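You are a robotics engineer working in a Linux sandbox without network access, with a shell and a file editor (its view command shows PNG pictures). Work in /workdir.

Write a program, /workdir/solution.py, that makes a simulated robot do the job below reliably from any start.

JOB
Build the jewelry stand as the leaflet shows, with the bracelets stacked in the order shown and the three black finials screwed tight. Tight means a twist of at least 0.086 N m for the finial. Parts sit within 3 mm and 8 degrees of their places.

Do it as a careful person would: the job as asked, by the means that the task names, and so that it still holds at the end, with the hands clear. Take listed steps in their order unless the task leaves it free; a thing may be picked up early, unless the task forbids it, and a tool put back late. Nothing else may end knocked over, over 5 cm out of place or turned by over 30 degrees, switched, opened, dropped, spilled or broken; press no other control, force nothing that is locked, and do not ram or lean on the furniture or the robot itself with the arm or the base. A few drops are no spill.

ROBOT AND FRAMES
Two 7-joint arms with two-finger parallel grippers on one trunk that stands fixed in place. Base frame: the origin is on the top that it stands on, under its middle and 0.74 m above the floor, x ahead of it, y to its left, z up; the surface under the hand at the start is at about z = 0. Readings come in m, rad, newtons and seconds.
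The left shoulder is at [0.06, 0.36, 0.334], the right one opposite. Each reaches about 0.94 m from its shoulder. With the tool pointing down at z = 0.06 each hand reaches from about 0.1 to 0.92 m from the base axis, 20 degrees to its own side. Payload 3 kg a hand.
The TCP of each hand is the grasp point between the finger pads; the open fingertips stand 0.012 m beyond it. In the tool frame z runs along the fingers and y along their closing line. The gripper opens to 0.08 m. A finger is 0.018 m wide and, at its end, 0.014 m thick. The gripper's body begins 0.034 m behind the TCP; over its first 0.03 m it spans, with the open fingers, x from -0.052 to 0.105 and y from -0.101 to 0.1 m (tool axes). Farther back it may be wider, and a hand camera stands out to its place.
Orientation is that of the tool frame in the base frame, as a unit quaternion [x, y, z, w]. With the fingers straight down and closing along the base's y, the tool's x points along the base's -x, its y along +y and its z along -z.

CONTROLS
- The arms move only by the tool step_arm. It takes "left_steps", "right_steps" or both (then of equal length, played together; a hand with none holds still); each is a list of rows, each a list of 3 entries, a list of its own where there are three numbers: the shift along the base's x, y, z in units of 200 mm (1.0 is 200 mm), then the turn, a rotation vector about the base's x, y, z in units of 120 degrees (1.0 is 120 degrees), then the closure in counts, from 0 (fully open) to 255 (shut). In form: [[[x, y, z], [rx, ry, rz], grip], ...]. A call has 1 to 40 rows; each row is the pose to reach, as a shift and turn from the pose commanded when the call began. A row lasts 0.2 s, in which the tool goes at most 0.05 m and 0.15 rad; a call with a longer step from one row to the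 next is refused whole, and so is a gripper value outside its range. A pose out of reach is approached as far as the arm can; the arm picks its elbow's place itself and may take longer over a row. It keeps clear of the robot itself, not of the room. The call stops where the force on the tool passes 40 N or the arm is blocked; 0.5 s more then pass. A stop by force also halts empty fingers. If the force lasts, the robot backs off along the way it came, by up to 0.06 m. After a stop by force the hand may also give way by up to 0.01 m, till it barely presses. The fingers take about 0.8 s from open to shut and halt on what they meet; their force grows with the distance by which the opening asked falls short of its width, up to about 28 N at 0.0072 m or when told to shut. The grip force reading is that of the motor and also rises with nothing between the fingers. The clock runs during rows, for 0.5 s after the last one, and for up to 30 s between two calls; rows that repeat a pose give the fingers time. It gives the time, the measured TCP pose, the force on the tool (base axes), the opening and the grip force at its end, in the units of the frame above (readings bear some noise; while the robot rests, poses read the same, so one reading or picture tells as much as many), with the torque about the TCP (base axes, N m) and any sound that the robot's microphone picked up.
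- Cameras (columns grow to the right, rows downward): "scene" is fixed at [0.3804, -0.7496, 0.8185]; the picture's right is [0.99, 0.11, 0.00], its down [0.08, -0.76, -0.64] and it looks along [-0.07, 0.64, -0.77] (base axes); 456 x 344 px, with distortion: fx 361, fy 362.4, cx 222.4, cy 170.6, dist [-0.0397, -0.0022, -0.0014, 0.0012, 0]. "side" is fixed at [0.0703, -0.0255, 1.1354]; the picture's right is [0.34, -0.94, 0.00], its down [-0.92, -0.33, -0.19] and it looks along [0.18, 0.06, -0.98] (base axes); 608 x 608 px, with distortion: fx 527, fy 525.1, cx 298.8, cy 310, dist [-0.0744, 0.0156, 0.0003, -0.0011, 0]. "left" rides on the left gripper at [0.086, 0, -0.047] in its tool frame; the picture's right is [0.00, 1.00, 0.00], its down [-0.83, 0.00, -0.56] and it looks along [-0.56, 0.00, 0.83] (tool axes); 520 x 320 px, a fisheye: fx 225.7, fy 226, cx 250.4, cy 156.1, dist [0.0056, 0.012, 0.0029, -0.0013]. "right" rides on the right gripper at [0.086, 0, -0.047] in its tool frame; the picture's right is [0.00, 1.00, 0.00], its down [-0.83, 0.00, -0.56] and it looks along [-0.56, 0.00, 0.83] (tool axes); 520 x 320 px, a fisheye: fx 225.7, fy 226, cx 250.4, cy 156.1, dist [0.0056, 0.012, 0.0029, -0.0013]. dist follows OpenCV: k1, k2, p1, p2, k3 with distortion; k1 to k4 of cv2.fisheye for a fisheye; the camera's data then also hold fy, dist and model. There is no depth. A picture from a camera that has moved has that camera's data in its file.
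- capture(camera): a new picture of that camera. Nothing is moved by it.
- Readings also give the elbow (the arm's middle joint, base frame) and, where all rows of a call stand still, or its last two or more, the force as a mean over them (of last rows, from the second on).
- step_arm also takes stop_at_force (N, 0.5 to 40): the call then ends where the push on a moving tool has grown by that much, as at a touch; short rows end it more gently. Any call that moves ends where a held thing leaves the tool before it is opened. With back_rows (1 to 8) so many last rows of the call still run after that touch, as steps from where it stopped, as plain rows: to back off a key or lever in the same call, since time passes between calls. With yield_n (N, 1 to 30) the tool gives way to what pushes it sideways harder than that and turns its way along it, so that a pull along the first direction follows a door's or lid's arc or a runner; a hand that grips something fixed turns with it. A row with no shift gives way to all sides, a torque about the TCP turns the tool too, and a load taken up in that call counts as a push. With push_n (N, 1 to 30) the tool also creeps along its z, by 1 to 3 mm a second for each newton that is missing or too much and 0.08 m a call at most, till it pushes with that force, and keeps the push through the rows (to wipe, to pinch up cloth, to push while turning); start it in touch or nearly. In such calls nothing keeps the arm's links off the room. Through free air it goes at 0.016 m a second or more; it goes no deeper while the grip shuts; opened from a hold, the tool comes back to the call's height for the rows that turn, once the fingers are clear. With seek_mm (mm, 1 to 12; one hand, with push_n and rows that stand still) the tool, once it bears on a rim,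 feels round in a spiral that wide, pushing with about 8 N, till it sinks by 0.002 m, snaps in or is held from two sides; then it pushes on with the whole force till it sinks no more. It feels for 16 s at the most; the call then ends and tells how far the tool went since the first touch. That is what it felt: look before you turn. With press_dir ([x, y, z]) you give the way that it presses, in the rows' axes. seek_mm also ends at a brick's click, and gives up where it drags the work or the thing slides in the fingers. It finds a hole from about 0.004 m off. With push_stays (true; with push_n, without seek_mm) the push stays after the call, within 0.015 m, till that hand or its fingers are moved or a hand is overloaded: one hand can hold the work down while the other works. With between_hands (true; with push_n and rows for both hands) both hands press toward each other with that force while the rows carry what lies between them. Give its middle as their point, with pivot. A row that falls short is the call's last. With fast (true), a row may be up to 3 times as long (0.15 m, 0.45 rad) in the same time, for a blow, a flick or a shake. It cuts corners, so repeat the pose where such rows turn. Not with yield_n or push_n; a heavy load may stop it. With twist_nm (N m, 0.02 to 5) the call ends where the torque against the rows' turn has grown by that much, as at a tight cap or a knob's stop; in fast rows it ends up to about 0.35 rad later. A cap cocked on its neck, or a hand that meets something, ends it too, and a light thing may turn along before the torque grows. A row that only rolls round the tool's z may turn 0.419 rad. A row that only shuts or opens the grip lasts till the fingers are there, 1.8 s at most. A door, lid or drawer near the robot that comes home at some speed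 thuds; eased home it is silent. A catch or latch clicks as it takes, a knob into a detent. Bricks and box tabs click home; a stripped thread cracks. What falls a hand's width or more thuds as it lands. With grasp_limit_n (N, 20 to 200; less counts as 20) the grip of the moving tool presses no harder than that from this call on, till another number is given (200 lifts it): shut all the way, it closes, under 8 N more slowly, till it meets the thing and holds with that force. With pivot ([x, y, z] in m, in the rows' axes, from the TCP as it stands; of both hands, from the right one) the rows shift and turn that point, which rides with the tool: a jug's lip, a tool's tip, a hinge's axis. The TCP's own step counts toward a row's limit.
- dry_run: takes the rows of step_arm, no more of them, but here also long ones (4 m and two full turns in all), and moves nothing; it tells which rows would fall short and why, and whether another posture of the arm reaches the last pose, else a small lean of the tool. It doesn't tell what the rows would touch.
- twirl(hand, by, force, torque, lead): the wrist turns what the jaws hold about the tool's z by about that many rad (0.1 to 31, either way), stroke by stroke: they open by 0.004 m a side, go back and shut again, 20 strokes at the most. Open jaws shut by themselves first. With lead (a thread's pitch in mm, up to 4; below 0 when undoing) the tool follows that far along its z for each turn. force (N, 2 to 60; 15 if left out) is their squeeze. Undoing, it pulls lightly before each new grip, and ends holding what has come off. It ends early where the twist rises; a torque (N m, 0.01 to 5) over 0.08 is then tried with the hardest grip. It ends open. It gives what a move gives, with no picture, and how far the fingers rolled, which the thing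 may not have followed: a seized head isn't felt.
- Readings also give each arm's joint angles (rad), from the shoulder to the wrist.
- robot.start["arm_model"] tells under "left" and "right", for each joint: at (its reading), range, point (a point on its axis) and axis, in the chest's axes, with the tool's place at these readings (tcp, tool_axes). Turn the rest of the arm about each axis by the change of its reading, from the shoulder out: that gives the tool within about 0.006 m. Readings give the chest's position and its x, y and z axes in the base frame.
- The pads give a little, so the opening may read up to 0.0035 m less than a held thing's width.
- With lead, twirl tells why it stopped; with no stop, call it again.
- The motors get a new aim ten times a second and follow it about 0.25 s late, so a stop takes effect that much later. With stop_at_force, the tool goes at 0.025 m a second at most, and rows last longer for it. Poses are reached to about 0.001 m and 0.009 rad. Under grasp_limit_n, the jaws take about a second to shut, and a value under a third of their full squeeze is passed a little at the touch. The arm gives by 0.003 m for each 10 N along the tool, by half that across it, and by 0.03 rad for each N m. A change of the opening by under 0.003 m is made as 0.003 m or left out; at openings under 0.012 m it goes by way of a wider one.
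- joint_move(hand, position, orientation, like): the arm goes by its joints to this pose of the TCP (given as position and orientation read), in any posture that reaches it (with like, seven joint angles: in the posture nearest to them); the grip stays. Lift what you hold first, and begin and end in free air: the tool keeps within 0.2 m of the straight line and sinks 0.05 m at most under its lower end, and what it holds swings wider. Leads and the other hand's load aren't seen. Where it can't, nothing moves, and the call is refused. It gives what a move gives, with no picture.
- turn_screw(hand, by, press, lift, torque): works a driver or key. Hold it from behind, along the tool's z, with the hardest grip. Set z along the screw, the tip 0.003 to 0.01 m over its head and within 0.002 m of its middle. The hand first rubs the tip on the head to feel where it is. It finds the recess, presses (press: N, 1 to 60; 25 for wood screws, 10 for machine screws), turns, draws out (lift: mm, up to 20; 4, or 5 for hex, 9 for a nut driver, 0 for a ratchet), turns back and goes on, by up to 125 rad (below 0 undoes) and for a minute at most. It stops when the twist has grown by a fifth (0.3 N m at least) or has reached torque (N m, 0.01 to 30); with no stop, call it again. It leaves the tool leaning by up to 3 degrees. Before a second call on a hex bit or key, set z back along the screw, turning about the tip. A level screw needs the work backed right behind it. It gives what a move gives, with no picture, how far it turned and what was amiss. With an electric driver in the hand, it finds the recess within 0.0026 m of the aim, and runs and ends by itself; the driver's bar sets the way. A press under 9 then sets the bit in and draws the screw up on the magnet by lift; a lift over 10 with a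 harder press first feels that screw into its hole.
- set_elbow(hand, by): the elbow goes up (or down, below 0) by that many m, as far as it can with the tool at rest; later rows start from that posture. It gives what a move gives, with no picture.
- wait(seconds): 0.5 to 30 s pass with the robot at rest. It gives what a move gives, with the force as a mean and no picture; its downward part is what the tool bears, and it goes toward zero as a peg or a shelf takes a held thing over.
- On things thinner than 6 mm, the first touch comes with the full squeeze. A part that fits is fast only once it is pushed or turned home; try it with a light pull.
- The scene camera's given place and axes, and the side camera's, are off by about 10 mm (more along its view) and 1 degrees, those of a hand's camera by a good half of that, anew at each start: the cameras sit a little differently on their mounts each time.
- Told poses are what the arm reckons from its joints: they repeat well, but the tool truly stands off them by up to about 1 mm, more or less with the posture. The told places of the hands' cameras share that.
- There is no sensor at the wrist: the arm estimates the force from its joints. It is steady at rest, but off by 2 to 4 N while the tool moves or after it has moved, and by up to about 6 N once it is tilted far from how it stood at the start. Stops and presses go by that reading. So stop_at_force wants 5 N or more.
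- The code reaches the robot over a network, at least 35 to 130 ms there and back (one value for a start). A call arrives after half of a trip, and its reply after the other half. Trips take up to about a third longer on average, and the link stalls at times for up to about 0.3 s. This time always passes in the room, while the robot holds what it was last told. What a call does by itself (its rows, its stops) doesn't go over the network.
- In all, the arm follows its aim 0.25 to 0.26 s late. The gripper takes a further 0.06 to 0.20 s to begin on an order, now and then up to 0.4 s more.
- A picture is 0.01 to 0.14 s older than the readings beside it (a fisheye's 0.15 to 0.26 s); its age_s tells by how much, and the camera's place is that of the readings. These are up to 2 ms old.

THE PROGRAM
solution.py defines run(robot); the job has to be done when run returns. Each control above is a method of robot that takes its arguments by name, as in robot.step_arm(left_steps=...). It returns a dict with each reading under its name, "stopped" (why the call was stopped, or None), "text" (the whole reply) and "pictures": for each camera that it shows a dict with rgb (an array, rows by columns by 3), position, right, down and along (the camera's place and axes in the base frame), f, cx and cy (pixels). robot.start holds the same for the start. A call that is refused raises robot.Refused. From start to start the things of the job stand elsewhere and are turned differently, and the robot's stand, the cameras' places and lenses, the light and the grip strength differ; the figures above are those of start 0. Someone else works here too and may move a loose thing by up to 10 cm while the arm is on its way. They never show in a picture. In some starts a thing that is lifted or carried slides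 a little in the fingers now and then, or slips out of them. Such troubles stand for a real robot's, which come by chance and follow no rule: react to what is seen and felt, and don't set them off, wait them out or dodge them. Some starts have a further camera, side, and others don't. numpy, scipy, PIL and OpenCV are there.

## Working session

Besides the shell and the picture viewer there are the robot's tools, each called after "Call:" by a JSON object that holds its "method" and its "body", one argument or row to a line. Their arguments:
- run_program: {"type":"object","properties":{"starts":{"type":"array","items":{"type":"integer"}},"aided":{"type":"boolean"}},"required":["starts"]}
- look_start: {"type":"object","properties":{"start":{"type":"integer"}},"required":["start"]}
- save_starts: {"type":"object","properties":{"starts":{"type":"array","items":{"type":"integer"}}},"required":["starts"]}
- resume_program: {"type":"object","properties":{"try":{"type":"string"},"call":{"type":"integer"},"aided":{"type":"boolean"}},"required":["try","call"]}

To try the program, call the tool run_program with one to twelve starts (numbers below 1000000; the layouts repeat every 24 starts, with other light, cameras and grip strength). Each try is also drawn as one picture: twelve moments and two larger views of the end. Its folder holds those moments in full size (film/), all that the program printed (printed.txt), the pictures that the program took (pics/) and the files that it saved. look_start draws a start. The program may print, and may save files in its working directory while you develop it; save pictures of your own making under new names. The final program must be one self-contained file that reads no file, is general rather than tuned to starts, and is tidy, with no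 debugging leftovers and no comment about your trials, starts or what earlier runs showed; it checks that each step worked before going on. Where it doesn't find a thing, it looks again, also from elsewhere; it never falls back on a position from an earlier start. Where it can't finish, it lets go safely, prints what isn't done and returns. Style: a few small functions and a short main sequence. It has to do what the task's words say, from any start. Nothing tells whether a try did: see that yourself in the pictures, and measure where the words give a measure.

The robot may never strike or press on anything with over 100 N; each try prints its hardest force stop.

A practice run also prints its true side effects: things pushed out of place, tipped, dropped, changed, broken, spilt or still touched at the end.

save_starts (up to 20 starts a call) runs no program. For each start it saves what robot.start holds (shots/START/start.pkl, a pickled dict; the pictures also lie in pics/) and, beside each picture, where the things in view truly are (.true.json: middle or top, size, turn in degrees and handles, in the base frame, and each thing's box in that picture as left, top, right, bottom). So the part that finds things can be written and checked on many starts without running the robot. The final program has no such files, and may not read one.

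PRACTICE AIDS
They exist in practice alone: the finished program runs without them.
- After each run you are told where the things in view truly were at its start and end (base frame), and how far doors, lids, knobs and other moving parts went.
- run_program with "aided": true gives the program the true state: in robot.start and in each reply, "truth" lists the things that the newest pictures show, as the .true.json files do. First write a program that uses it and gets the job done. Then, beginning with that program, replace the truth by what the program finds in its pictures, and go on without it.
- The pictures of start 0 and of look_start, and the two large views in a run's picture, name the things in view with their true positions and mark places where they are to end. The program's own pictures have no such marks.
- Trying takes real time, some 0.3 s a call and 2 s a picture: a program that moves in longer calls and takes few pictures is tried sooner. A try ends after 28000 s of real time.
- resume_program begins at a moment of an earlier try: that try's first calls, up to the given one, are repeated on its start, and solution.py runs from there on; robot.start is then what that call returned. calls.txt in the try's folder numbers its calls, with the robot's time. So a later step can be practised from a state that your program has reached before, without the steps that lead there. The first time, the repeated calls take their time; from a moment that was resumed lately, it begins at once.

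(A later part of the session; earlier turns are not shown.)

```bash
cd /workdir && cat src/20_vision.py src/30_kin.py src/40_arm.py
```

```text
# ------------------------------------------------------------------ pictures

def ramp(value, none, full):
    return np.clip((value - none) / (full - none), 0, 1)


class View:
    """A picture of a hand's camera, with the pose of the tool that took it."""

    def __init__(self, arm, picture, tool, opening):
        self.arm, self.picture, self.tool, self.opening = arm, picture, tool, opening
        self.light = cv2.GaussianBlur((np.float32(picture["rgb"]) / 255) ** 2.2, (0, 0), 0.6)
        self.maps = {}

    @property
    def eye(self):
        return self.tool @ self.arm.mount

    def pixels(self, points):
        lens, local = self.picture, carried(inv(self.eye), points)
        angle = np.arctan2(norm(local[:, :2]), local[:, 2])
        spread = angle * np.polyval([*lens["dist"][::-1], 1], np.minimum(angle, 1.5) ** 2)
        return unit(local[:, :2]) * spread[:, None] * [lens["f"], lens["fy"]] + [lens["cx"], lens["cy"]]

    def sees(self, points, others=()):
        """Which points lie in the picture with neither the hand nor another body in front."""
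        lens, pixels = self.picture, self.pixels(points)
        shown = (((pixels > 3) & (pixels < np.subtract(self.light.shape[1::-1], 4))).all(1)
                 & (norm(pixels - [lens["cx"], lens["cy"]]) < 1.06 * lens["f"]))
        hand = [Body(FINGER, self.tool @ turn(side * Z) @ shift(0, self.opening / 2, 0)) for side in (0, np.pi)]
        for body in [*hand, Body(PALM, self.tool), *others]:
            shown[shown] = ~body.hides(place(self.eye), points[shown])
        return shown

    def likeness(self, colour):
        """How well each pixel agrees with a material's colour, from 0 to 1."""
        if colour not in self.maps:
            r, g, b = np.log(255 * self.light ** (1 / 2.2) + 8).transpose(2, 0, 1)
            red, yellow = r - g, g - b
            mat = (red < -0.03) & (red > -0.3) & (yellow > 0.15) & (g > 4.3)
            if mat.sum() > 2000:
                red, yellow = red - np.median(red[mat]) - 0.13, yellow - np.median(yellow[mat]) + 0.30
            bright = np.maximum(r, g)
            lit = ramp(bright - np.percentile(bright, 70), -1.0, -0.5)
            gold = ramp(yellow, 0.48, 0.75) * ramp(red, -0.08, 0.02) * ramp(red, 0.95, 0.75)
            self.maps[colour] = np.float32({
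                "mat": ramp(red, 0.1, -0.05) * ramp(red, -0.45, -0.3) * ramp(yellow, 0.12, 0.2),
                "marble": ramp(red, -0.08, -0.02) * ramp(red, 0.26, 0.19) * ramp(yellow, 0.32, 0.23) * lit,
                "brass": np.maximum(gold, 0.5 * ramp(g, 5.45, 5.55)),
                "yellow": gold,
                "red": ramp(red, 0.45, 0.8) * ramp(yellow, -0.15, 0) * ramp(red - yellow, 0.1, 0.3),
                "teal": ramp(red, -0.22, -0.5),
                "pink": ramp(red - yellow, 0, 0.15) * ramp(red, 0.15, 0.27) * ramp(red, 0.75, 0.6)
                * ramp(yellow, -0.15, -0.05),
                "purple": ramp(red - yellow, 0, 0.25) * ramp(yellow + 0.25 * lit, 0.25, 0.1),
                "black": ramp(bright - np.percentile(bright, 70), -0.65, -1.0) * ramp(red, -0.06, 0.02)
                * ramp(red, 0.45, 0.3) * ramp(yellow, 0.55, 0.4) * ramp(yellow, -0.15, -0.05),
            }[colour])
        return self.maps[colour]


def sampled(image, pixels):
    pixels = np.float32(pixels)
    return cv2.remap(image, pixels[..., 0], pixels[..., 1], cv2.INTER_CUBIC)


def coloured(points, colour, views, others=()):
    """How well the points agree with a colour in the views that see them."""
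    values = np.concatenate([sampled(view.likeness(colour), view.pixels(points)[None])[0][view.sees(points, others)]
                             for view in views])
    return values.sum() / max(1, len(values))


def edge_matches(body, view, reach, by_colour, others):
    """Points on the body's edges, how far out (px) the picture has each edge, how clearly, and its length."""
    points, along, out = body.shape.edges_seen(carried(inv(body.pose), place(view.eye)), by_colour)
    points, along, out = carried(body.pose, points), along @ body.pose[:3, :3].T, out @ body.pose[:3, :3].T
    shown = view.sees(points, others)
    if not shown.any():
        return np.zeros((0, 3)), np.zeros((0, 3)), np.zeros(0), np.zeros(0), np.zeros(0)
    points, along, out = points[shown], along[shown], out[shown]
    pixels = view.pixels(points)
    rates = np.stack([(view.pixels(points + 1e-5 * axis) - pixels) / 1e-5 for axis in (X, Y, Z)], axis=2)
    tangent = unit(np.einsum("nij,nj->ni", rates, along))
    normal = tangent[:, ::-1] * [1, -1]
    normal *= np.where(np.einsum("ni,nij,nj->n", normal, rates, out) < 0, -1, 1)[:, None]

    offsets = np.arange(-reach - 2, reach + 2.1, 0.5)
    image = view.likeness(body.shape.colour) if by_colour else view.light
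    profile = sum(sampled(image, (pixels + k * tangent)[:, None] + offsets[:, None] * normal[:, None])
                  for k in (-1, 0, 1)) / 3
    if by_colour:
        strength, offsets = (profile[:, :-4] - profile[:, 4:]) / 0.3, offsets[2:-2]
    else:
        level = np.sqrt(profile.mean((1, 2)) + 0.003)[:, None]
        strength, offsets = norm(profile[:, 2:] - profile[:, :-2]) / level / 0.05, offsets[1:-1]
    before, at, after = strength[:, :-2], strength[:, 1:-1], strength[:, 2:]
    peaks = np.sqrt(at.clip(0)) * (at >= before) * (at >= after) * np.exp(-0.7 * (offsets[1:-1] / reach) ** 2)
    best = np.arange(len(points)), peaks.argmax(1)
    between = (before[best] - after[best]) / (before[best] - 2 * at[best] + after[best] - 1e-9)
    return (points, np.einsum("ni,nij->nj", normal, rates), offsets[1:-1][best[1]] + 0.25 * between.clip(-1, 1),
            ramp(at[best], 0.25, 1) * (peaks[best] > 0), norm(along))


def refine(body, views, doubt, by_colour=(), by_edges=(3, 2, 2, 1.5), others=(), mount=False, axes=None):
    """Move the body, and if asked the camera on its mount, till its edges lie on those in the views.

    doubt is how far the pose may be off: mm along and degrees about the given axes. The other
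    figures are the search widths (px) of the rounds. Gives the share of edges that were found.
    """
    first, arm, found = body.pose, views[0].arm, 0.0
    others = [other for other in others if other is not body]
    spread = np.r_[np.multiply(doubt, [MM] * 3 + [DEG] * 3), [0.02 if mount else 1e-7] * 6]
    axes = shift(place(first)) if axes is None else axes
    stiffness = np.kron(np.eye(4), axes[:3, :3]) / spread
    stiffness[3:6] += np.cross(np.eye(3), place(axes) - place(first)) @ stiffness[:3]
    stiffness = stiffness @ stiffness.T
    for colour, reach in [(True, r) for r in by_colour] + [(False, r) for r in by_edges]:
        rows, gaps, clarity, telling = [], [], [], []
        for view in views:
            points, rate, gap, clear, length = edge_matches(body, view, reach, colour, others)
            rows.append(np.c_[rate, np.cross(points - place(body.pose), rate), -rate @ view.tool[:3, :3],
                              -np.cross(points - place(view.eye), rate) @ view.tool[:3, :3]])
            gaps, clarity = np.r_[gaps, gap], np.r_[clarity, clear]
            telling = np.r_[telling, 1 / length.clip(0.008, 0.06)]
        if len(gaps) < 12:
            return 0.0
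        rows, step = np.concatenate(rows), np.zeros(12)
        pull = stiffness @ np.r_[step_between(body.pose, first), np.zeros(6)]
        for scale in np.geomspace(1, 0.22, 7) * reach:
            weights = 0.5 * clarity / (1 + ((gaps - rows @ step) / scale) ** 2) / max(1, reach / 2) ** 2
            step = np.linalg.solve((rows.T * weights) @ rows + stiffness, (rows.T * weights) @ gaps + pull)
        body.pose = nudged(body.pose, step[:6])
        if mount:
            arm.mount = nudged(arm.mount, step[6:])
        found = np.average(clarity * np.exp(-0.5 * ((gaps - rows @ step) / 0.7) ** 2), weights=telling)
    return found


CELL = 2 * MM
FLOOR = np.mgrid[-0.06:0.66:CELL, -0.8:0.9:CELL].transpose(1, 2, 0)


def floor_map(views, colour, height, others):
    """The likeness of a colour over a level plane, as the views that see each spot agree on it."""
    points = np.c_[FLOOR.reshape(-1, 2), np.full(FLOOR.size // 2, height)].reshape(*FLOOR.shape[:2], 3)
    total, weight = 0, 0.02
    for view in views:
        coarse = points[::2, ::2].reshape(-1, 3)
        trust = view.sees(coarse, others) * unit(place(view.eye) - coarse)[:, 2] ** 2
        trust = cv2.resize(trust.reshape(points[::2, ::2].shape[:2]), FLOOR.shape[1::-1])
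        pixels = view.pixels(points.reshape(-1, 3)).reshape(FLOOR.shape)
        total, weight = total + trust * sampled(view.likeness(colour), pixels), weight + trust
    return np.float32(total / weight)


def footprint_matches(floor, shape, rest, yaws, count):
    """The best places for a shape that rests so, at any of the yaws: (score, pose), best first."""
    half, scores = int(shape.radius / CELL) + 9, []
    for yaw in yaws:
        mask = np.zeros((2 * half + 1,) * 2, np.uint8)
        for solid in shape.solids:
            cells = carried(turn(yaw * Z) @ rest, solid.skin - shape.middle)[:, 1::-1] / CELL + half
            cv2.fillConvexPoly(mask, cv2.convexHull(np.int32(cells.round())), 1)
        apart = cv2.distanceTransform(1 - mask, cv2.DIST_L2, 3)
        border = (apart > 2) & (apart < 7)
        scores.append(cv2.filter2D(floor, -1, np.float32(mask / mask.sum() - border / border.sum()),
                                   borderType=cv2.BORDER_CONSTANT))
    best, which, matches = np.max(scores, axis=0), np.argmax(scores, axis=0), []
    height = -carried(rest, shape.skin - shape.middle)[:, 2].min()
    for _ in range(count):
        cell = np.unravel_index(best.argmax(), best.shape)
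        pose = shift(*FLOOR[cell], height) @ turn(yaws[which[cell]] * Z) @ rest @ shift(-shape.middle)
        matches.append((best[cell], pose))
        taken = np.zeros(best.shape, np.uint8)
        cells = (carried(pose, shape.skin)[:, :2] - FLOOR[0, 0]) / CELL
        cv2.fillConvexPoly(taken, cv2.convexHull(np.int32(cells[:, ::-1].round())), 1)
        best[cv2.dilate(taken, np.ones((9, 9))) > 0] = -1
    return matches


# ------------------------------------------------------------------ the arm's joints

UPPER_ARM, FOREARM = np.array([0.0825, 0, 0.316]), np.array([-0.0825, 0, 0.384])
WRIST_OFFSET, TOOL_LENGTH = 0.088, 0.207


def spins(axis, angles):
    x, y, z = axis
    cross = np.array([[0, -z, y], [z, 0, -x], [-y, x, 0]])
    angles = np.asarray(angles)[:, None, None]
    return np.eye(3) + np.sin(angles) * cross + (1 - np.cos(angles)) * (cross @ cross)


class Linkage:
    """Forward and inverse kinematics of one arm, for many postures at once."""

    def __init__(self, model, chest):
        self.shoulder = np.add(model["point"][0], chest)
        self.low, self.high = np.transpose(model["range"])
        self.mirror = np.sign(model["axis"][0][2])
        self.signs = np.where(np.arange(7) % 2, 1, self.mirror)

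    def frames(self, postures):
        """Each joint's axes and origin, and the tool's pose."""
        angles, axes = np.atleast_2d(postures) * self.signs, [np.eye(3)]
        for i in range(7):
            axes.append(axes[-1] @ spins(Y if i % 2 else Z, angles[:, i]))
        elbow = self.shoulder + axes[3] @ UPPER_ARM
        wrist = elbow + axes[4] @ FOREARM
        flange = wrist - WRIST_OFFSET * axes[6][..., 0]
        tools = np.tile(np.eye(4), (len(angles), 1, 1))
        tools[:, :3, :3], tools[:, :3, 3] = axes[7], flange + TOOL_LENGTH * axes[7][..., 2]
        return axes[1:], [self.shoulder + 0 * elbow] * 3 + [elbow, wrist, wrist, flange], tools

    def slack(self, postures):
        """The least distance of any joint from its limit."""
        return np.minimum(postures - self.low, self.high - postures).min(-1)

    def postures(self, tool):
        """Postures within the joints' ranges that put the tool at this pose."""
        q7 = np.tile(np.linspace(self.low[6], self.high[6], 130) * self.mirror, 2)
        r6 = tool[:3, :3] @ spins(Z, -q7)
        reach = place(tool) - TOOL_LENGTH * tool[:3, 2] + WRIST_OFFSET * r6[..., 0] - self.shoulder
        a, b = norm(UPPER_ARM), norm(FOREARM)
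        x, y, z = np.einsum("nij,ni->jn", r6, reach)
        with np.errstate(invalid="ignore"):
            q4 = (np.arccos((norm(reach) ** 2 - a * a - b * b) / (2 * a * b))
                  + np.arccos(UPPER_ARM @ FOREARM / (a * b)))
            seen = spins(Y, -q4) @ UPPER_ARM + FOREARM
            q6 = np.repeat([1, -1], 130) * np.arccos(seen[:, 2] / np.hypot(x, z)) - np.arctan2(x, z)
        q5 = np.arctan2(0, seen[:, 0]) - np.arctan2(y, np.cos(q6) * x + np.sin(q6) * z)
        r3 = r6 @ spins(Y, -q6) @ spins(Z, -q5) @ spins(Y, -q4)
        q = np.c_[np.arctan2(r3[:, 1, 2], r3[:, 0, 2]), np.arccos(np.clip(r3[:, 2, 2], -1, 1)),
                  np.arctan2(r3[:, 2, 1], -r3[:, 2, 0]), q4, q5, q6, q7]
        q = np.r_[q, q * [1, -1, 1, 1, 1, 1, 1] + [np.pi, 0, np.pi, 0, 0, 0, 0]] * self.signs
        q = self.low + (q - self.low) % (2 * np.pi)
        return q[self.slack(q) > 0]

    def followed(self, posture, tool, count=6):
        """The postures passed while the tool goes straight to a pose with the least joint motion."""
        passed = [posture]
        for left in [*range(count, 0, -1), 1]:
            axes, origins, now = self.frames(passed[-1])
            about = np.array([axes[i][0, :, 1 if i % 2 else 2] for i in range(7)]) * self.signs[:, None]
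            jacobian = np.c_[np.cross(about, place(now) - np.concatenate(origins)), about].T
            step = np.linalg.solve(jacobian @ jacobian.T + 1e-5 * np.eye(6), step_between(now[0], tool) / left)
            passed.append(passed[-1] + jacobian.T @ step)
        return np.array(passed)


# ------------------------------------------------------------------ one arm

WIDE = 0.08
# The hand as boxes in the tool's frame (mm): low and high x, y and z.
HAND_BOXES = [(-24, 24, -103, 103, -45, -33.5), (-33, 33, -105, 105, -104, -42), (-54, -30, -19, 19, -84, -42.5),
              (30, 85, -12, 12, -99, -62), (76, 106, -20, 20, -75, -47), (85, 116, -20, 20, -87, -59),
              (-45, 45, -45, 45, -160, -96), (-72, -20, -72, 72, -155, -118), (-8, 8, -97, 97, -125, -104)]
FINGER_BOXES = [(-9, 9, 0, 14, -8, 12), (-10.5, 10.5, 0, 21, -20, -5), (-11, 11, 0, 27, -36, -18)]
# The links as balls: the joint that they ride on, their middle and their radius (mm).
LINK_BALLS = [(1, 0, 60, 0, 75), (1, 0, -60, 0, 75), (1, 0, 0, 110, 75), (1, 0, 0, 210, 70),
              (3, 0, 50, 0, 72), (3, 0, -50, 0, 72), (3, -82, 0, 100, 70), (3, -82, 0, 190, 75), (3, -82, 0, 280, 90),
              (4, 0, 55, 0, 62), (4, 0, -55, 0, 62), (6, 0, 0, -35, 58), (6, 0, 0, 40, 55)]
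HAND_BALLS = [(6, 0, y, 140, 55) for y in (-70, 0, 70)] + [(6, 90, 0, 140, 45), (6, 0, 0, 190, 60)]
BALLS = LINK_BALLS + HAND_BALLS


def hand_boxes(opening):
    """The hand's boxes as low and high corners."""
    hand, finger = (np.reshape(boxes, (-1, 3, 2)).transpose(0, 2, 1) * MM for boxes in (HAND_BOXES, FINGER_BOXES))
    finger = finger + opening / 2 * Y
    return np.sort(np.r_[hand, finger, finger * [1, -1, 1]], axis=1)


def hand_corners(opening):
    return hand_boxes(opening)[:, list(product((0, 1), repeat=3)), range(3)].reshape(-1, 3)


class Arm:
    """The controls and readings of one arm, and what it holds."""

    def __init__(self, robot, name):
        self.robot, self.name = robot, name
        self.linkage = Linkage(robot.start["arm_model"][name], robot.start["chest position"])
        self.closure, self.load = 0, None
        self.gripped = self.hold = self.pinch = None  # the load's pose in the hand at first and now, and its width
        self.read(robot.start)
        self.hover = self.tool
        eye = np.eye(4)
        eye[:3] = np.transpose([robot.start["pictures"][name][key] for key in ("right", "down", "along", "position")])
        self.mount = inv(self.tool) @ eye

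    def read(self, reply):
        self.tool = shift(reply[f"{self.name}_position"])
        self.tool[:3, :3] = Rotation.from_quat(reply[f"{self.name}_orientation"]).as_matrix()
        self.joints = np.array(reply[f"{self.name}_joint angles"])
        self.force = np.array(reply[f"{self.name}_ft_force"])
        self.twist = reply[f"{self.name}_wrist_torque"][2]
        self.opening = reply[f"{self.name}_gripper_width"]
        if self.load:
            self.load.pose = self.tool @ self.hold

    def call(self, control, **arguments):
        try:
            reply = getattr(self.robot, control)(**arguments)
        except self.robot.Refused as refusal:
            raise Trouble(f"{control} was refused: {refusal}")
        self.read(reply)
        return reply

    def steps(self, steps, openings=None, **options):
        rows = []
        for i, step in enumerate(steps):
            if openings:
                self.closure = int(np.clip(255 * (1 - openings[i] / WIDE), 0, 255))
            rows.append([(step[:3] / 0.2).tolist(), (step[3:] / (120 * DEG)).tolist(), self.closure])
        return self.call("step_arm", **{f"{self.name}_steps": rows}, **options)

    def slide(self, tool, pace=0.02, **options):
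        """Go straight to a pose, by so many metres a row."""
        step = step_between(self.tool, tool)
        count = min(40, int(max(norm(step[:3]) / pace, norm(step[3:]) / 0.12)) + 1)
        return self.steps([step * (i + 1) / count for i in range(count)], **options)

    def swing(self, posture):
        """Turn the joints evenly to a posture or, where that is refused, lead the tool the same way."""
        way = self.linkage.frames(np.linspace(self.joints, posture, int(5 * abs(posture - self.joints).max()) + 2))[2]
        try:
            self.call("joint_move", hand=self.name, position=place(way[-1]).tolist(), like=posture.tolist(),
                      orientation=Rotation.from_matrix(way[-1, :3, :3]).as_quat().tolist())
        except Trouble as trouble:
            print("  !!", trouble, self.name, self.joints, posture)
            for tool in way[1:]:
                if self.slide(tool)["stopped"] or norm(place(tool) - place(self.tool)) > 0.01:
                    break
        self.hover = self.tool
        if norm(place(way[-1]) - place(self.tool)) > 5 * MM:
            raise Trouble(f"the {self.name} arm stopped on its way")

    def grip(self, opening):
        self.steps([np.zeros(6)], [opening])

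    def look(self):
        self.call("wait", seconds=0.5)
        return View(self, self.robot.capture(camera=self.name)["pictures"][self.name], self.tool, self.opening)

    def balls(self, postures, table):
        """The middles of the balls in each posture, and their radii."""
        axes, origins, _ = self.linkage.frames(postures)
        middles = [origins[joint] + axes[joint] @ np.multiply(middle, MM) for joint, *middle, _ in table]
        return np.stack(middles, axis=1), np.array(table)[:, 4] * MM
```

```bash
cd /workdir && cat src/50_room.py src/60_bench.py
```

```text
# ------------------------------------------------------------------ keeping clear

FAR, RULED_OUT = 0.03, (np.inf, None)
GUARD = 0.021  # the robot keeps its hands this far from its own body


def cheapest(options, price, near_enough=0.05):
    """Of (cost, option) pairs, the one that costs least once price has added to it or ruled it out."""
    best = np.inf, None
    for cost, option in sorted(options, key=lambda pair: pair[0]):
        if cost > best[0] - near_enough:
            break
        extra, result = price(option)
        if cost + extra < best[0]:
            best = cost + extra, result
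    return best


class Room:
    """The free space round one arm, and the ways through it."""

    def __init__(self, bench, arm, without=None, parked=False):
        self.bench, self.arm = bench, arm
        standing = bench.besides(without, *(hand.load for hand in bench.arms))
        self.tree = cKDTree(np.concatenate([body.skin for body in standing]))
        self.points = self.tree.data.T.copy()
        self.guards = GUARD * (np.arange(self.tree.n) < len(FEET.skin))
        other = bench.other(arm)
        (self.middles,), self.radii = other.balls(bench.parking(other) if parked else other.joints, BALLS)

    def hand_gap(self, tool, opening, touching_down=False):
        """The hand's distance from all things and, unless it is touching down, from the ground."""
        boxes, corners = hand_boxes(opening), carried(tool, hand_corners(opening))
        height = (corners[:, 2] - self.bench.ground(corners)).min()
        if height < MM:
            return -FAR
        near = np.all([(row > low - FAR) & (row < high + FAR)
                       for row, low, high in zip(self.points, corners.min(0), corners.max(0))], axis=0)
        points = np.float32(tool[:3, :3].T @ (np.c_[self.points[:, near], self.middles.T] - tool[:3, 3:]))
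        outside = (np.maximum(low - points, points - high) for low, high in np.float32(boxes[..., None]))
        apart = np.min([np.sqrt((by.clip(0) ** 2).sum(0)) + by.max(0).clip(max=0) for by in outside], axis=0)
        gap = (apart - np.r_[self.guards[near], self.radii]).min()
        return min(gap, FAR, FAR if touching_down else height)

    def body_gap(self, body):
        return min(FAR, self.tree.query(body.skin, distance_upper_bound=FAR)[0].min())

    def link_gaps(self, postures):
        middles, radii = self.arm.balls(postures, BALLS)
        links, hand = slice(4, len(LINK_BALLS)), slice(len(LINK_BALLS), None)
        to_things = self.tree.query(middles[:, links], distance_upper_bound=0.1 + FAR)[0] - radii[links]
        to_other = norm(middles[:, :, None] - self.middles) - self.radii - radii[:, None]
        to_itself = norm(middles[:, hand, None] - middles[:, None, :4]) - radii[:4] - radii[hand, None] + 0.02
        return np.min([to_things.min(1), to_other.min((1, 2)), to_itself.min((1, 2))], axis=0).clip(max=FAR)

    def gap(self, posture):
        """The least distance of the arm and its load from anything."""
        arm, tool = self.arm, self.arm.linkage.frames(posture)[2][0]
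        gap = min(self.hand_gap(tool, arm.opening), self.link_gaps(posture)[0])
        if arm.load:
            load = Body(arm.load.shape, tool @ arm.hold)
            gap = min(gap, self.body_gap(load), load.skin[:, 2].min() - MAT_TOP * MM)
        return gap

    def posture_for(self, tool, onward=None):
        """(strain, posture) for a pose from which the tool can go straight on to another."""
        linkage = self.arm.linkage
        postures = linkage.postures(tool)
        postures = postures[(linkage.slack(postures) > 0.04) & (abs(postures[:, [2, 4]]) < 1.2).all(1)]
        if len(postures):
            gaps = self.link_gaps(postures)
            strain = (postures[:, [2, 4]] ** 2).sum(1) + ramp(linkage.slack(postures), 0.3, 0) ** 2 + 1 - gaps / FAR
            for i in [i for i in np.argsort(strain) if gaps[i] > 10 * MM][:6:2]:
                passed = postures[[i]] if onward is None else linkage.followed(postures[i], onward, 3)
                if linkage.slack(passed).min() > 0.03 and self.link_gaps(passed).min() > 5 * MM:
                    return strain[i], postures[i]
        return RULED_OUT

    def passable(self, start, end, margin):
        """Whether the joints can turn evenly from one posture to another."""
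        coarse = self.arm.linkage.frames(np.linspace(start, end, 9))[2]
        ends = place(coarse[[0, -1]])
        if (place(coarse)[:, 2].min() < ends[:, 2].min() - 0.03
                or norm(place(coarse) - np.linspace(*ends, 9)).max() > 0.16):
            return False
        length = norm(np.diff(place(coarse), axis=0)).sum() + 0.12 * abs(np.diff(coarse[:, :3, :3], axis=0)).max(
            (1, 2)).sum()
        share = 0
        while share < 1:
            gap = self.gap(start + share * (end - start))
            if gap < min(15 * MM, margin + 0.1 * length * min(share, 1 - share)):
                return False
            share += max(0.8 * gap, 4 * MM) / (length + 1e-6)
        return True

    def stops(self, posture):
        """Postures to pass through that hold the tool higher than this one does."""
        linkage = self.arm.linkage
        tool = linkage.frames(posture)[2][0]
        out = unit((place(tool) - linkage.shoulder) * [1, 1, 0])
        raised = [linkage.followed(posture, shift(up * Z + by * out) @ tool)[-1]
                  for up, by in product((0.06, 0.15, 0.27), (0, 0.07, 0.15, -0.12))]
        high = [np.array([side, back, 0, bend, 0, np.pi - bend - back, posture[6]])
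                for side, (back, bend) in product((0, 0.6), ((-0.5, 2.3), (-0.3, 1.8)))]
        return [q for q in raised + high if linkage.slack(q) > 0.03 and self.gap(q) > 15 * MM]

    def way_out(self, posture, margin):
        """Postures that lead by small steps from a tight spot up into free air."""
        linkage, stops = self.arm.linkage, [posture]
        for step in CHANCE.normal([0, 0, 0.03, 0, 0, 0], [0.03, 0.03, 0.02, 0.12, 0.12, 0.2], (150, 6)):
            tool = linkage.frames(stops[-1])[2][0]
            onward = linkage.followed(stops[-1], nudged(tool, step), 2)[-1]
            if (tool[2, 3] < 0.42 and linkage.slack(onward) > 0.04 and abs(onward[[2, 4]]).max() < 1.2
                    and self.gap(onward) > margin / 0.7 and self.passable(stops[-1], onward, margin)):
                stops.append(onward)
        return stops[1:]

    def chain(self, stops, margin):
        """The shortest clear chain of these postures from the second to the first, if there is one."""
        lengths, clear = norm(stops[:, None] - stops) + 0.3, set()
        while True:
            onward, chain = dijkstra(lengths, indices=0, return_predecessors=True)[1], [1]
            if onward[1] < 0:
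                return None
            while chain[-1]:
                a, b = chain[-1], onward[chain[-1]]
                if (a, b) not in clear and not self.passable(stops[a], stops[b], margin):
                    lengths[a, b] = lengths[b, a] = np.inf
                    break
                clear.add((a, b))
                chain.append(b)
            else:
                return stops[chain[1:]]

    def route(self, goal):
        start = self.arm.joints
        stops, margin = [goal, start], 0.7 * min(self.gap(start), self.gap(goal)) - MM
        for more in (lambda _: [], self.stops, *[lambda posture: self.way_out(posture, margin)] * 3):
            stops += more(start) + more(goal)
            chain = self.chain(np.array(stops), margin)
            if chain is not None:
                return chain
        raise Trouble(f"the {self.arm.name} arm has no clear way")

    def travel(self, goal):
        if goal is None:
            raise Trouble(f"the {self.arm.name} arm cannot get there")
        for posture in self.route(goal):
            self.arm.swing(posture)


# ------------------------------------------------------------------ finding things

LEVEL = [0.1, 0.01, 0.01]  # doubt in height, roll and pitch of what lies flat


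class Bench:
    """The two arms and all that is known to stand round them."""

    def __init__(self, robot):
        self.arms = [Arm(robot, "left"), Arm(robot, "right")]
        self.mat = self.base = None
        self.leaflets, self.loose, self.fitted = [], [], []
        self.whim = 0  # chance in the choice of views and grasps, so that a second try differs from the first

    def other(self, arm):
        return self.arms[arm is self.arms[0]]

    def parking(self, arm):
        """The posture in which an arm waits: high over its end of the mat, its shoulder clear of the posts."""
        aside = np.clip(arm.linkage.mirror * self.mat.middle[1] - 0.11, -0.3, 0) / 0.35
        sockets = carried(self.base.pose, np.array([(*at, 0) for at in SOCKETS.values()]) * MM)
        aside += (0.25 - aside) * ramp(norm((sockets - arm.linkage.shoulder)[:, :2]).min(), 0.28, 0.23)
        return np.array([aside, -0.8, 0, 2.3, 0, 1.5, 0])

    def fixtures(self):
        return [Body(FEET, np.eye(4)), Body(RACKS, self.mat.pose), Body(WALLS, self.mat.pose)] + self.leaflets

    def bodies(self):
        return self.fixtures() + [self.base] + self.loose + self.fitted

    def besides(self, *bodies):
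        return [body for body in self.bodies() if body not in bodies]

    def upright(self, part):
        """The pose in which a part would stand flat where it is."""
        pose = shift(*part.middle[:2], 0) @ turn(heading(part.pose) * Z)
        return shift(self.ground(carried(pose, part.shape.skin)).max() * Z) @ pose

    def ground(self, points):
        """The height of the table, or of the mat, rack or slab, under each point."""
        height = 0
        for pose, shape in ((self.mat.pose, MAT), (self.mat.pose, RACKS), (self.base.pose, SLAB)):
            spots = carried(inv(pose), points)[..., :2]
            for low, high in (solid.bounds for solid in shape.solids):
                height = np.maximum(height, (high[2] + pose[2, 3]) * ((spots > low[:2]) & (spots < high[:2])).all(-1))
        return height


def make_way(bench, arm):
    other = bench.other(arm)
    if abs(other.joints - bench.parking(other)).max() > 0.15:
        Room(bench, other).travel(bench.parking(other))


def look_at(bench, arm, point, distance, yaw, pitch, baseline=0.0, body=None):
    """Take a view of a point from about that side, or two views a baseline apart."""
    room, others = Room(bench, arm), bench.besides(body)

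    def ends(tool):
        return [tool @ shift(0, side * baseline, 0) for side in (-0.5, 0.5)]

    def price(tool):
        if min(room.hand_gap(end, WIDE) for end in (tool, *ends(tool))) < 0.018:
            return RULED_OUT
        hidden = sum(other.hides(place(end @ arm.mount), body.skin[::9]).mean()
                     for other, end in product(others, ends(tool))) if body else 0
        strain, posture = room.posture_for(*ends(tool))
        return (strain + 5 * hidden, posture) if posture is not None and room.gap(posture) > 0.01 else RULED_OUT

    options = []
    for turned, tipped, farther in product(np.arange(-6, 6) * 0.52, np.arange(-3, 4) * 0.2, (0, 0.05, 0.11)):
        tool = downward(yaw + turned, pitch + tipped)
        options.append((abs(turned) + 2 * abs(tipped) + 25 * farther + bench.whim * CHANCE.random(),
                        shift(point - carried(tool @ arm.mount, (distance + farther) * Z)) @ tool))
    room.travel(cheapest(options, price)[1])
    if arm.closure and not arm.load:
        arm.grip(WIDE)
    views = [arm.look()]
    if baseline:
        arm.slide(arm.tool @ shift(0, baseline, 0), 0.04)
        arm.hover = arm.tool
        views.append(arm.look())
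    return views


def find_mat(bench, views):
    score, pose = footprint_matches(floor_map(views, "mat", 0.006, []), MAT, np.eye(4), np.arange(-5, 6) * 0.07, 1)[0]
    if score < 0.25:
        raise Trouble("the mat is not in view")
    bench.mat = Body(MAT, pose)
    refine(bench.mat, views, [30, 30, *LEVEL, 5], (12, 8, 5, 3), ())


def find_base(bench, views):
    floor = floor_map(views, "marble", 0.024, bench.fixtures())
    score, pose = footprint_matches(floor, SLAB, np.eye(4), np.arange(36) * 5 * DEG, 1)[0]
    if score < 0.3:
        raise Trouble("the base is not in view")
    slab = Body(SLAB, shift(0, 0, MAT_TOP * MM) @ pose)
    refine(slab, views, [30, 30, *LEVEL, 5], (10, 6, 4), ())
    fit_base(bench, views, slab.pose)


def fit_base(bench, views, pose):
    """Fit the base, whichever way round it stands, to a slab at this pose."""
    ways = [Body(BASE, pose @ turn(angle * Z)) for angle in (0, np.pi)]
    bench.base = max(ways, key=lambda base: refine(base, views, [5, 5, 1, 1, 1, 2]))


def find_leaflet(bench, views):
    def sheet(along):
        return Body(LEAFLET, bench.mat.pose @ shift(0.165, along, 0))

    strip = np.linspace([0.01, 0, 0.02], [0.08, 0, 0.14], 12)
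    spots, bench.leaflets = np.arange(-0.55, 0.55, 0.01), []
    white = [coloured(carried(sheet(along).pose, strip), "marble", views) - 0.3 for along in spots]
    leaflet = sheet(spots[np.convolve(white, np.ones(43), "same").argmax()])
    fit = refine(leaflet, views, [20, 30, 2, 0.01, 1, 5], (16, 10, 6, 4), ())
    print("leaflet %.2f" % fit, step_between(bench.mat.pose, leaflet.pose) / ([MM] * 3 + [DEG] * 3))
    if fit < 0.1:
        raise Trouble("the leaflet is not in view")
    bench.leaflets = [leaflet]


def find_standing_posts(bench, views):
    """Tell which post stands in which slot of the holder, by where the brass ends."""
    def fit(post):
        under, over = (coloured(carried(post.pose, 2 * post.shape.middle + np.outer(heights, MM * Z)), "brass", views)
                       for heights in (range(-45, -10, 3), range(8, 30, 3)))
        return under - over

    posts = [[Part(KINDS[f"{size} post"], bench.mat.pose @ shift(np.r_[slot, MAT_TOP] * MM)) for slot in HOLDER_SLOTS]
             for size in POST_LENGTHS]
    fits = np.array([[fit(post) for post in row] for row in posts])
    return [posts[i][j] for i, j in zip(*linear_sum_assignment(-fits)) if fits[i, j] > 0.3]


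def find_lying(bench, views, kind, count):
    """The parts of a kind that lie on the table, the surest first."""
    others = bench.bodies()
    rest = turn(np.pi / 2 * Y * (kind.turns == 4))
    floor = floor_map(views, kind.shape.colour, min(0.02, np.ptp(carried(rest, kind.shape.skin)[:, 2]) / 2 + 0.003), others)
    floor *= (abs(FLOOR - bench.mat.middle[:2] + [0.06, 0]) < [0.3, 0.6]).all(-1)
    found = []
    yaws = [0] if kind.turns == ROUND else np.arange(24) * 7.5 * DEG
    for score, pose in footprint_matches(floor, kind.shape, rest, yaws, count + 2):
        part = Part(kind, shift(0, 0, bench.ground(carried(pose, kind.shape.middle))) @ pose)
        found.append((score * refine(part, views, [5, 5, 4, 3, 3, 5], (5, 3, 2), (), others), part))
    return [part for score, part in sorted(found, key=lambda f: -f[0])[:count] if score > 0.05]


def first_look(bench):
    for arm in bench.arms:
        arm.slide(shift(-0.02, 0, 0.38 - arm.tool[2, 3]) @ arm.tool, 0.04)
        arm.slide(shift(0.37, arm.tool[1, 3], 0.36) @ downward(0, 34 * DEG), 0.04)
    views = [arm.look() for arm in bench.arms]
    find_mat(bench, views)
    find_base(bench, views)
    bench.loose = [Part(KINDS["tall post"], bench.mat.pose @ shift(np.r_[slot, 20] * MM)) for slot in HOLDER_SLOTS]
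    bench.leaflets = [Body(LEAFLET, bench.mat.pose @ shift(0.15, along, 0)) for along in (-0.2, 0.2)]


def calibrate(bench, arm):
    """Find how the camera truly sits on the hand, from views of the base from several sides."""
    make_way(bench, arm)
    views = [look_at(bench, arm, bench.base.middle, distance, arm.linkage.mirror * yaw * DEG, pitch * DEG)[0]
             for distance, yaw, pitch in [(0.3, 0, 34), (0.24, -50, 5), (0.22, 45, 20), (0.26, 110, 0), (0.26, 190, 25)]]
    slab = Body(SLAB, bench.base.pose)
    refine(slab, views, [20, 20, 2, 2, 2, 5], (16, 10, 6, 4), (), mount=True)
    fit_base(bench, views, slab.pose)
    fit = refine(bench.base, views, [20, 20, 5, 3, 3, 5], (), (4, 3, 2, 2, 1.5), mount=True)
    print("calibrated", arm.name, fit, place(arm.mount) * 1000, bench.base.middle * 1000, lean(bench.base.pose) / DEG)
    if fit < 0.4:
        raise Trouble(f"the {arm.name} camera's views of the base do not agree")
    return views


def look_around(bench):
    """Views of the whole table, and of the holder from its side."""
    views = []
    for arm in bench.arms[::-1]:
        make_way(bench, arm)
        for along in (0.1, 0.4):
            views += look_at(bench, arm, bench.mat.middle - [0.06, arm.linkage.mirror * along, 0], 0.33, 0, 30 * DEG)
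    for yaw in (-0.3, 0.3):
        views += look_at(bench, arm, carried(bench.mat.pose, np.r_[HOLDER_SLOTS[1], 110] * MM), 0.3, yaw, 0)
    return views


def take_stock(bench, views):
    """Forget the loose parts that are gone from their spots, and find all that are missing."""
    def missing(kind):
        return kind.count - sum(part.kind is kind for part in bench.fitted + bench.loose)

    print("  stock", *("%s %.2f" % (p.kind.name[:4], coloured(p.skin, p.shape.colour, views, bench.besides(p))) for p in bench.loose))
    bench.loose = [part for part in bench.loose if any(arm.load is part for arm in bench.arms)
                   or coloured(part.skin, part.shape.colour, views, bench.besides(part)) > 0.25]
    bench.loose += [post for post in find_standing_posts(bench, views) if missing(post.kind)]
    for kind in filter(missing, KINDS.values()):
        bench.loose += find_lying(bench, views, kind, missing(kind))


def get_bearings(bench):
    first_look(bench)
    views = [view for arm in bench.arms for view in calibrate(bench, arm)]
    refine(bench.mat, views, [10, 10, *LEVEL, 2], (8, 6, 4), (), bench.bodies())
    views += look_around(bench)
    refine(bench.mat, views, [10, 10, *LEVEL, 2], (6, 4, 3), (), bench.bodies())
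    find_leaflet(bench, views)
    bench.loose = []
    take_stock(bench, views)


def rests(part):
    """The turns in which a part may have come to rest."""
    if part.kind.turns == 4:
        now = shift(-place(part.pose)) @ part.pose
        return [now, turn(np.pi * Z) @ now]
    if part.kind.name == "bar":
        tilts = [angle * DEG * X for angle in (30, -30, 90, -90, 180)]
    else:
        angles = {"finial": (30, 90), "cone": (100,), "column": (90,)}.get(part.kind.name, ())
        tilts = [angle * DEG * turn(k * np.pi / 4 * Z)[:3, 0] for angle, k in product(angles, range(8))]
    return [turn(heading(part.pose) * Z) @ turn(tilt) for tilt in [0 * X] + tilts]


def settle(bench, part, views):
    """Fit a part closely, trying each way in which it may rest. Gives the share of its edges found."""
    fits, others = [], bench.besides(part)
    if part.kind.turns == 4 and lean(part.pose) < 0.3:
        return refine(part, views, [3, 3, 1, 0.5, 0.5, 3], (), (4, 3, 2, 1.5), others)
    for rest in rests(part):
        body = Body(part.shape, shift(part.middle) @ rest @ shift(-part.shape.middle))
        refine(body, views, [10, 10, 6, 2, 2, 6], (12, 7), (), others)
        fit = refine(body, views, [5, 5, 5, 12, 12, 8], (4, 3), (2, 2, 1.5), others)
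        sunk = np.percentile(bench.ground(body.skin) - body.skin[:, 2], 98) - 2 * MM
        fits.append((fit - 30 * max(0, sunk) - 0.02 * lean(body.pose), body.pose))
    fit, part.pose = max(fits, key=lambda f: f[0])
    flat = Body(part.shape, bench.upright(part))
    print("  settle v%d fit %.2f lean %.1f off flat %.1f" % (views[0].index, fit, lean(part.pose) / DEG, norm(flat.skin - part.skin).max() / MM), part.middle / MM)
    if norm(flat.skin - part.skin).max() < 4 * MM:
        refine(flat, views, [3, 3, *LEVEL, 3], (), (2, 1.5), others)
        part.pose = flat.pose
    return fit


def inspect(bench, arm, part):
    """Look closely at a loose part from several sides and fit it."""
    away = part.middle - arm.linkage.shoulder
    yaw, distance = np.arctan2(away[1], away[0]), 0.12 + 0.7 * part.shape.radius + part.shape.middle[2]
    views = look_at(bench, arm, part.middle, distance, yaw, 0, 0.1, part)
    if part.kind.name in ("bar", "finial"):
        views += look_at(bench, arm, part.middle, distance, heading(arm.tool) + np.pi - 1.3 * np.sign(yaw), 0.2, 0.1, part)
    if settle(bench, part, views) < 0.35:
        raise Trouble(f"the {part.kind.name} is not where it was")
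    return views
```

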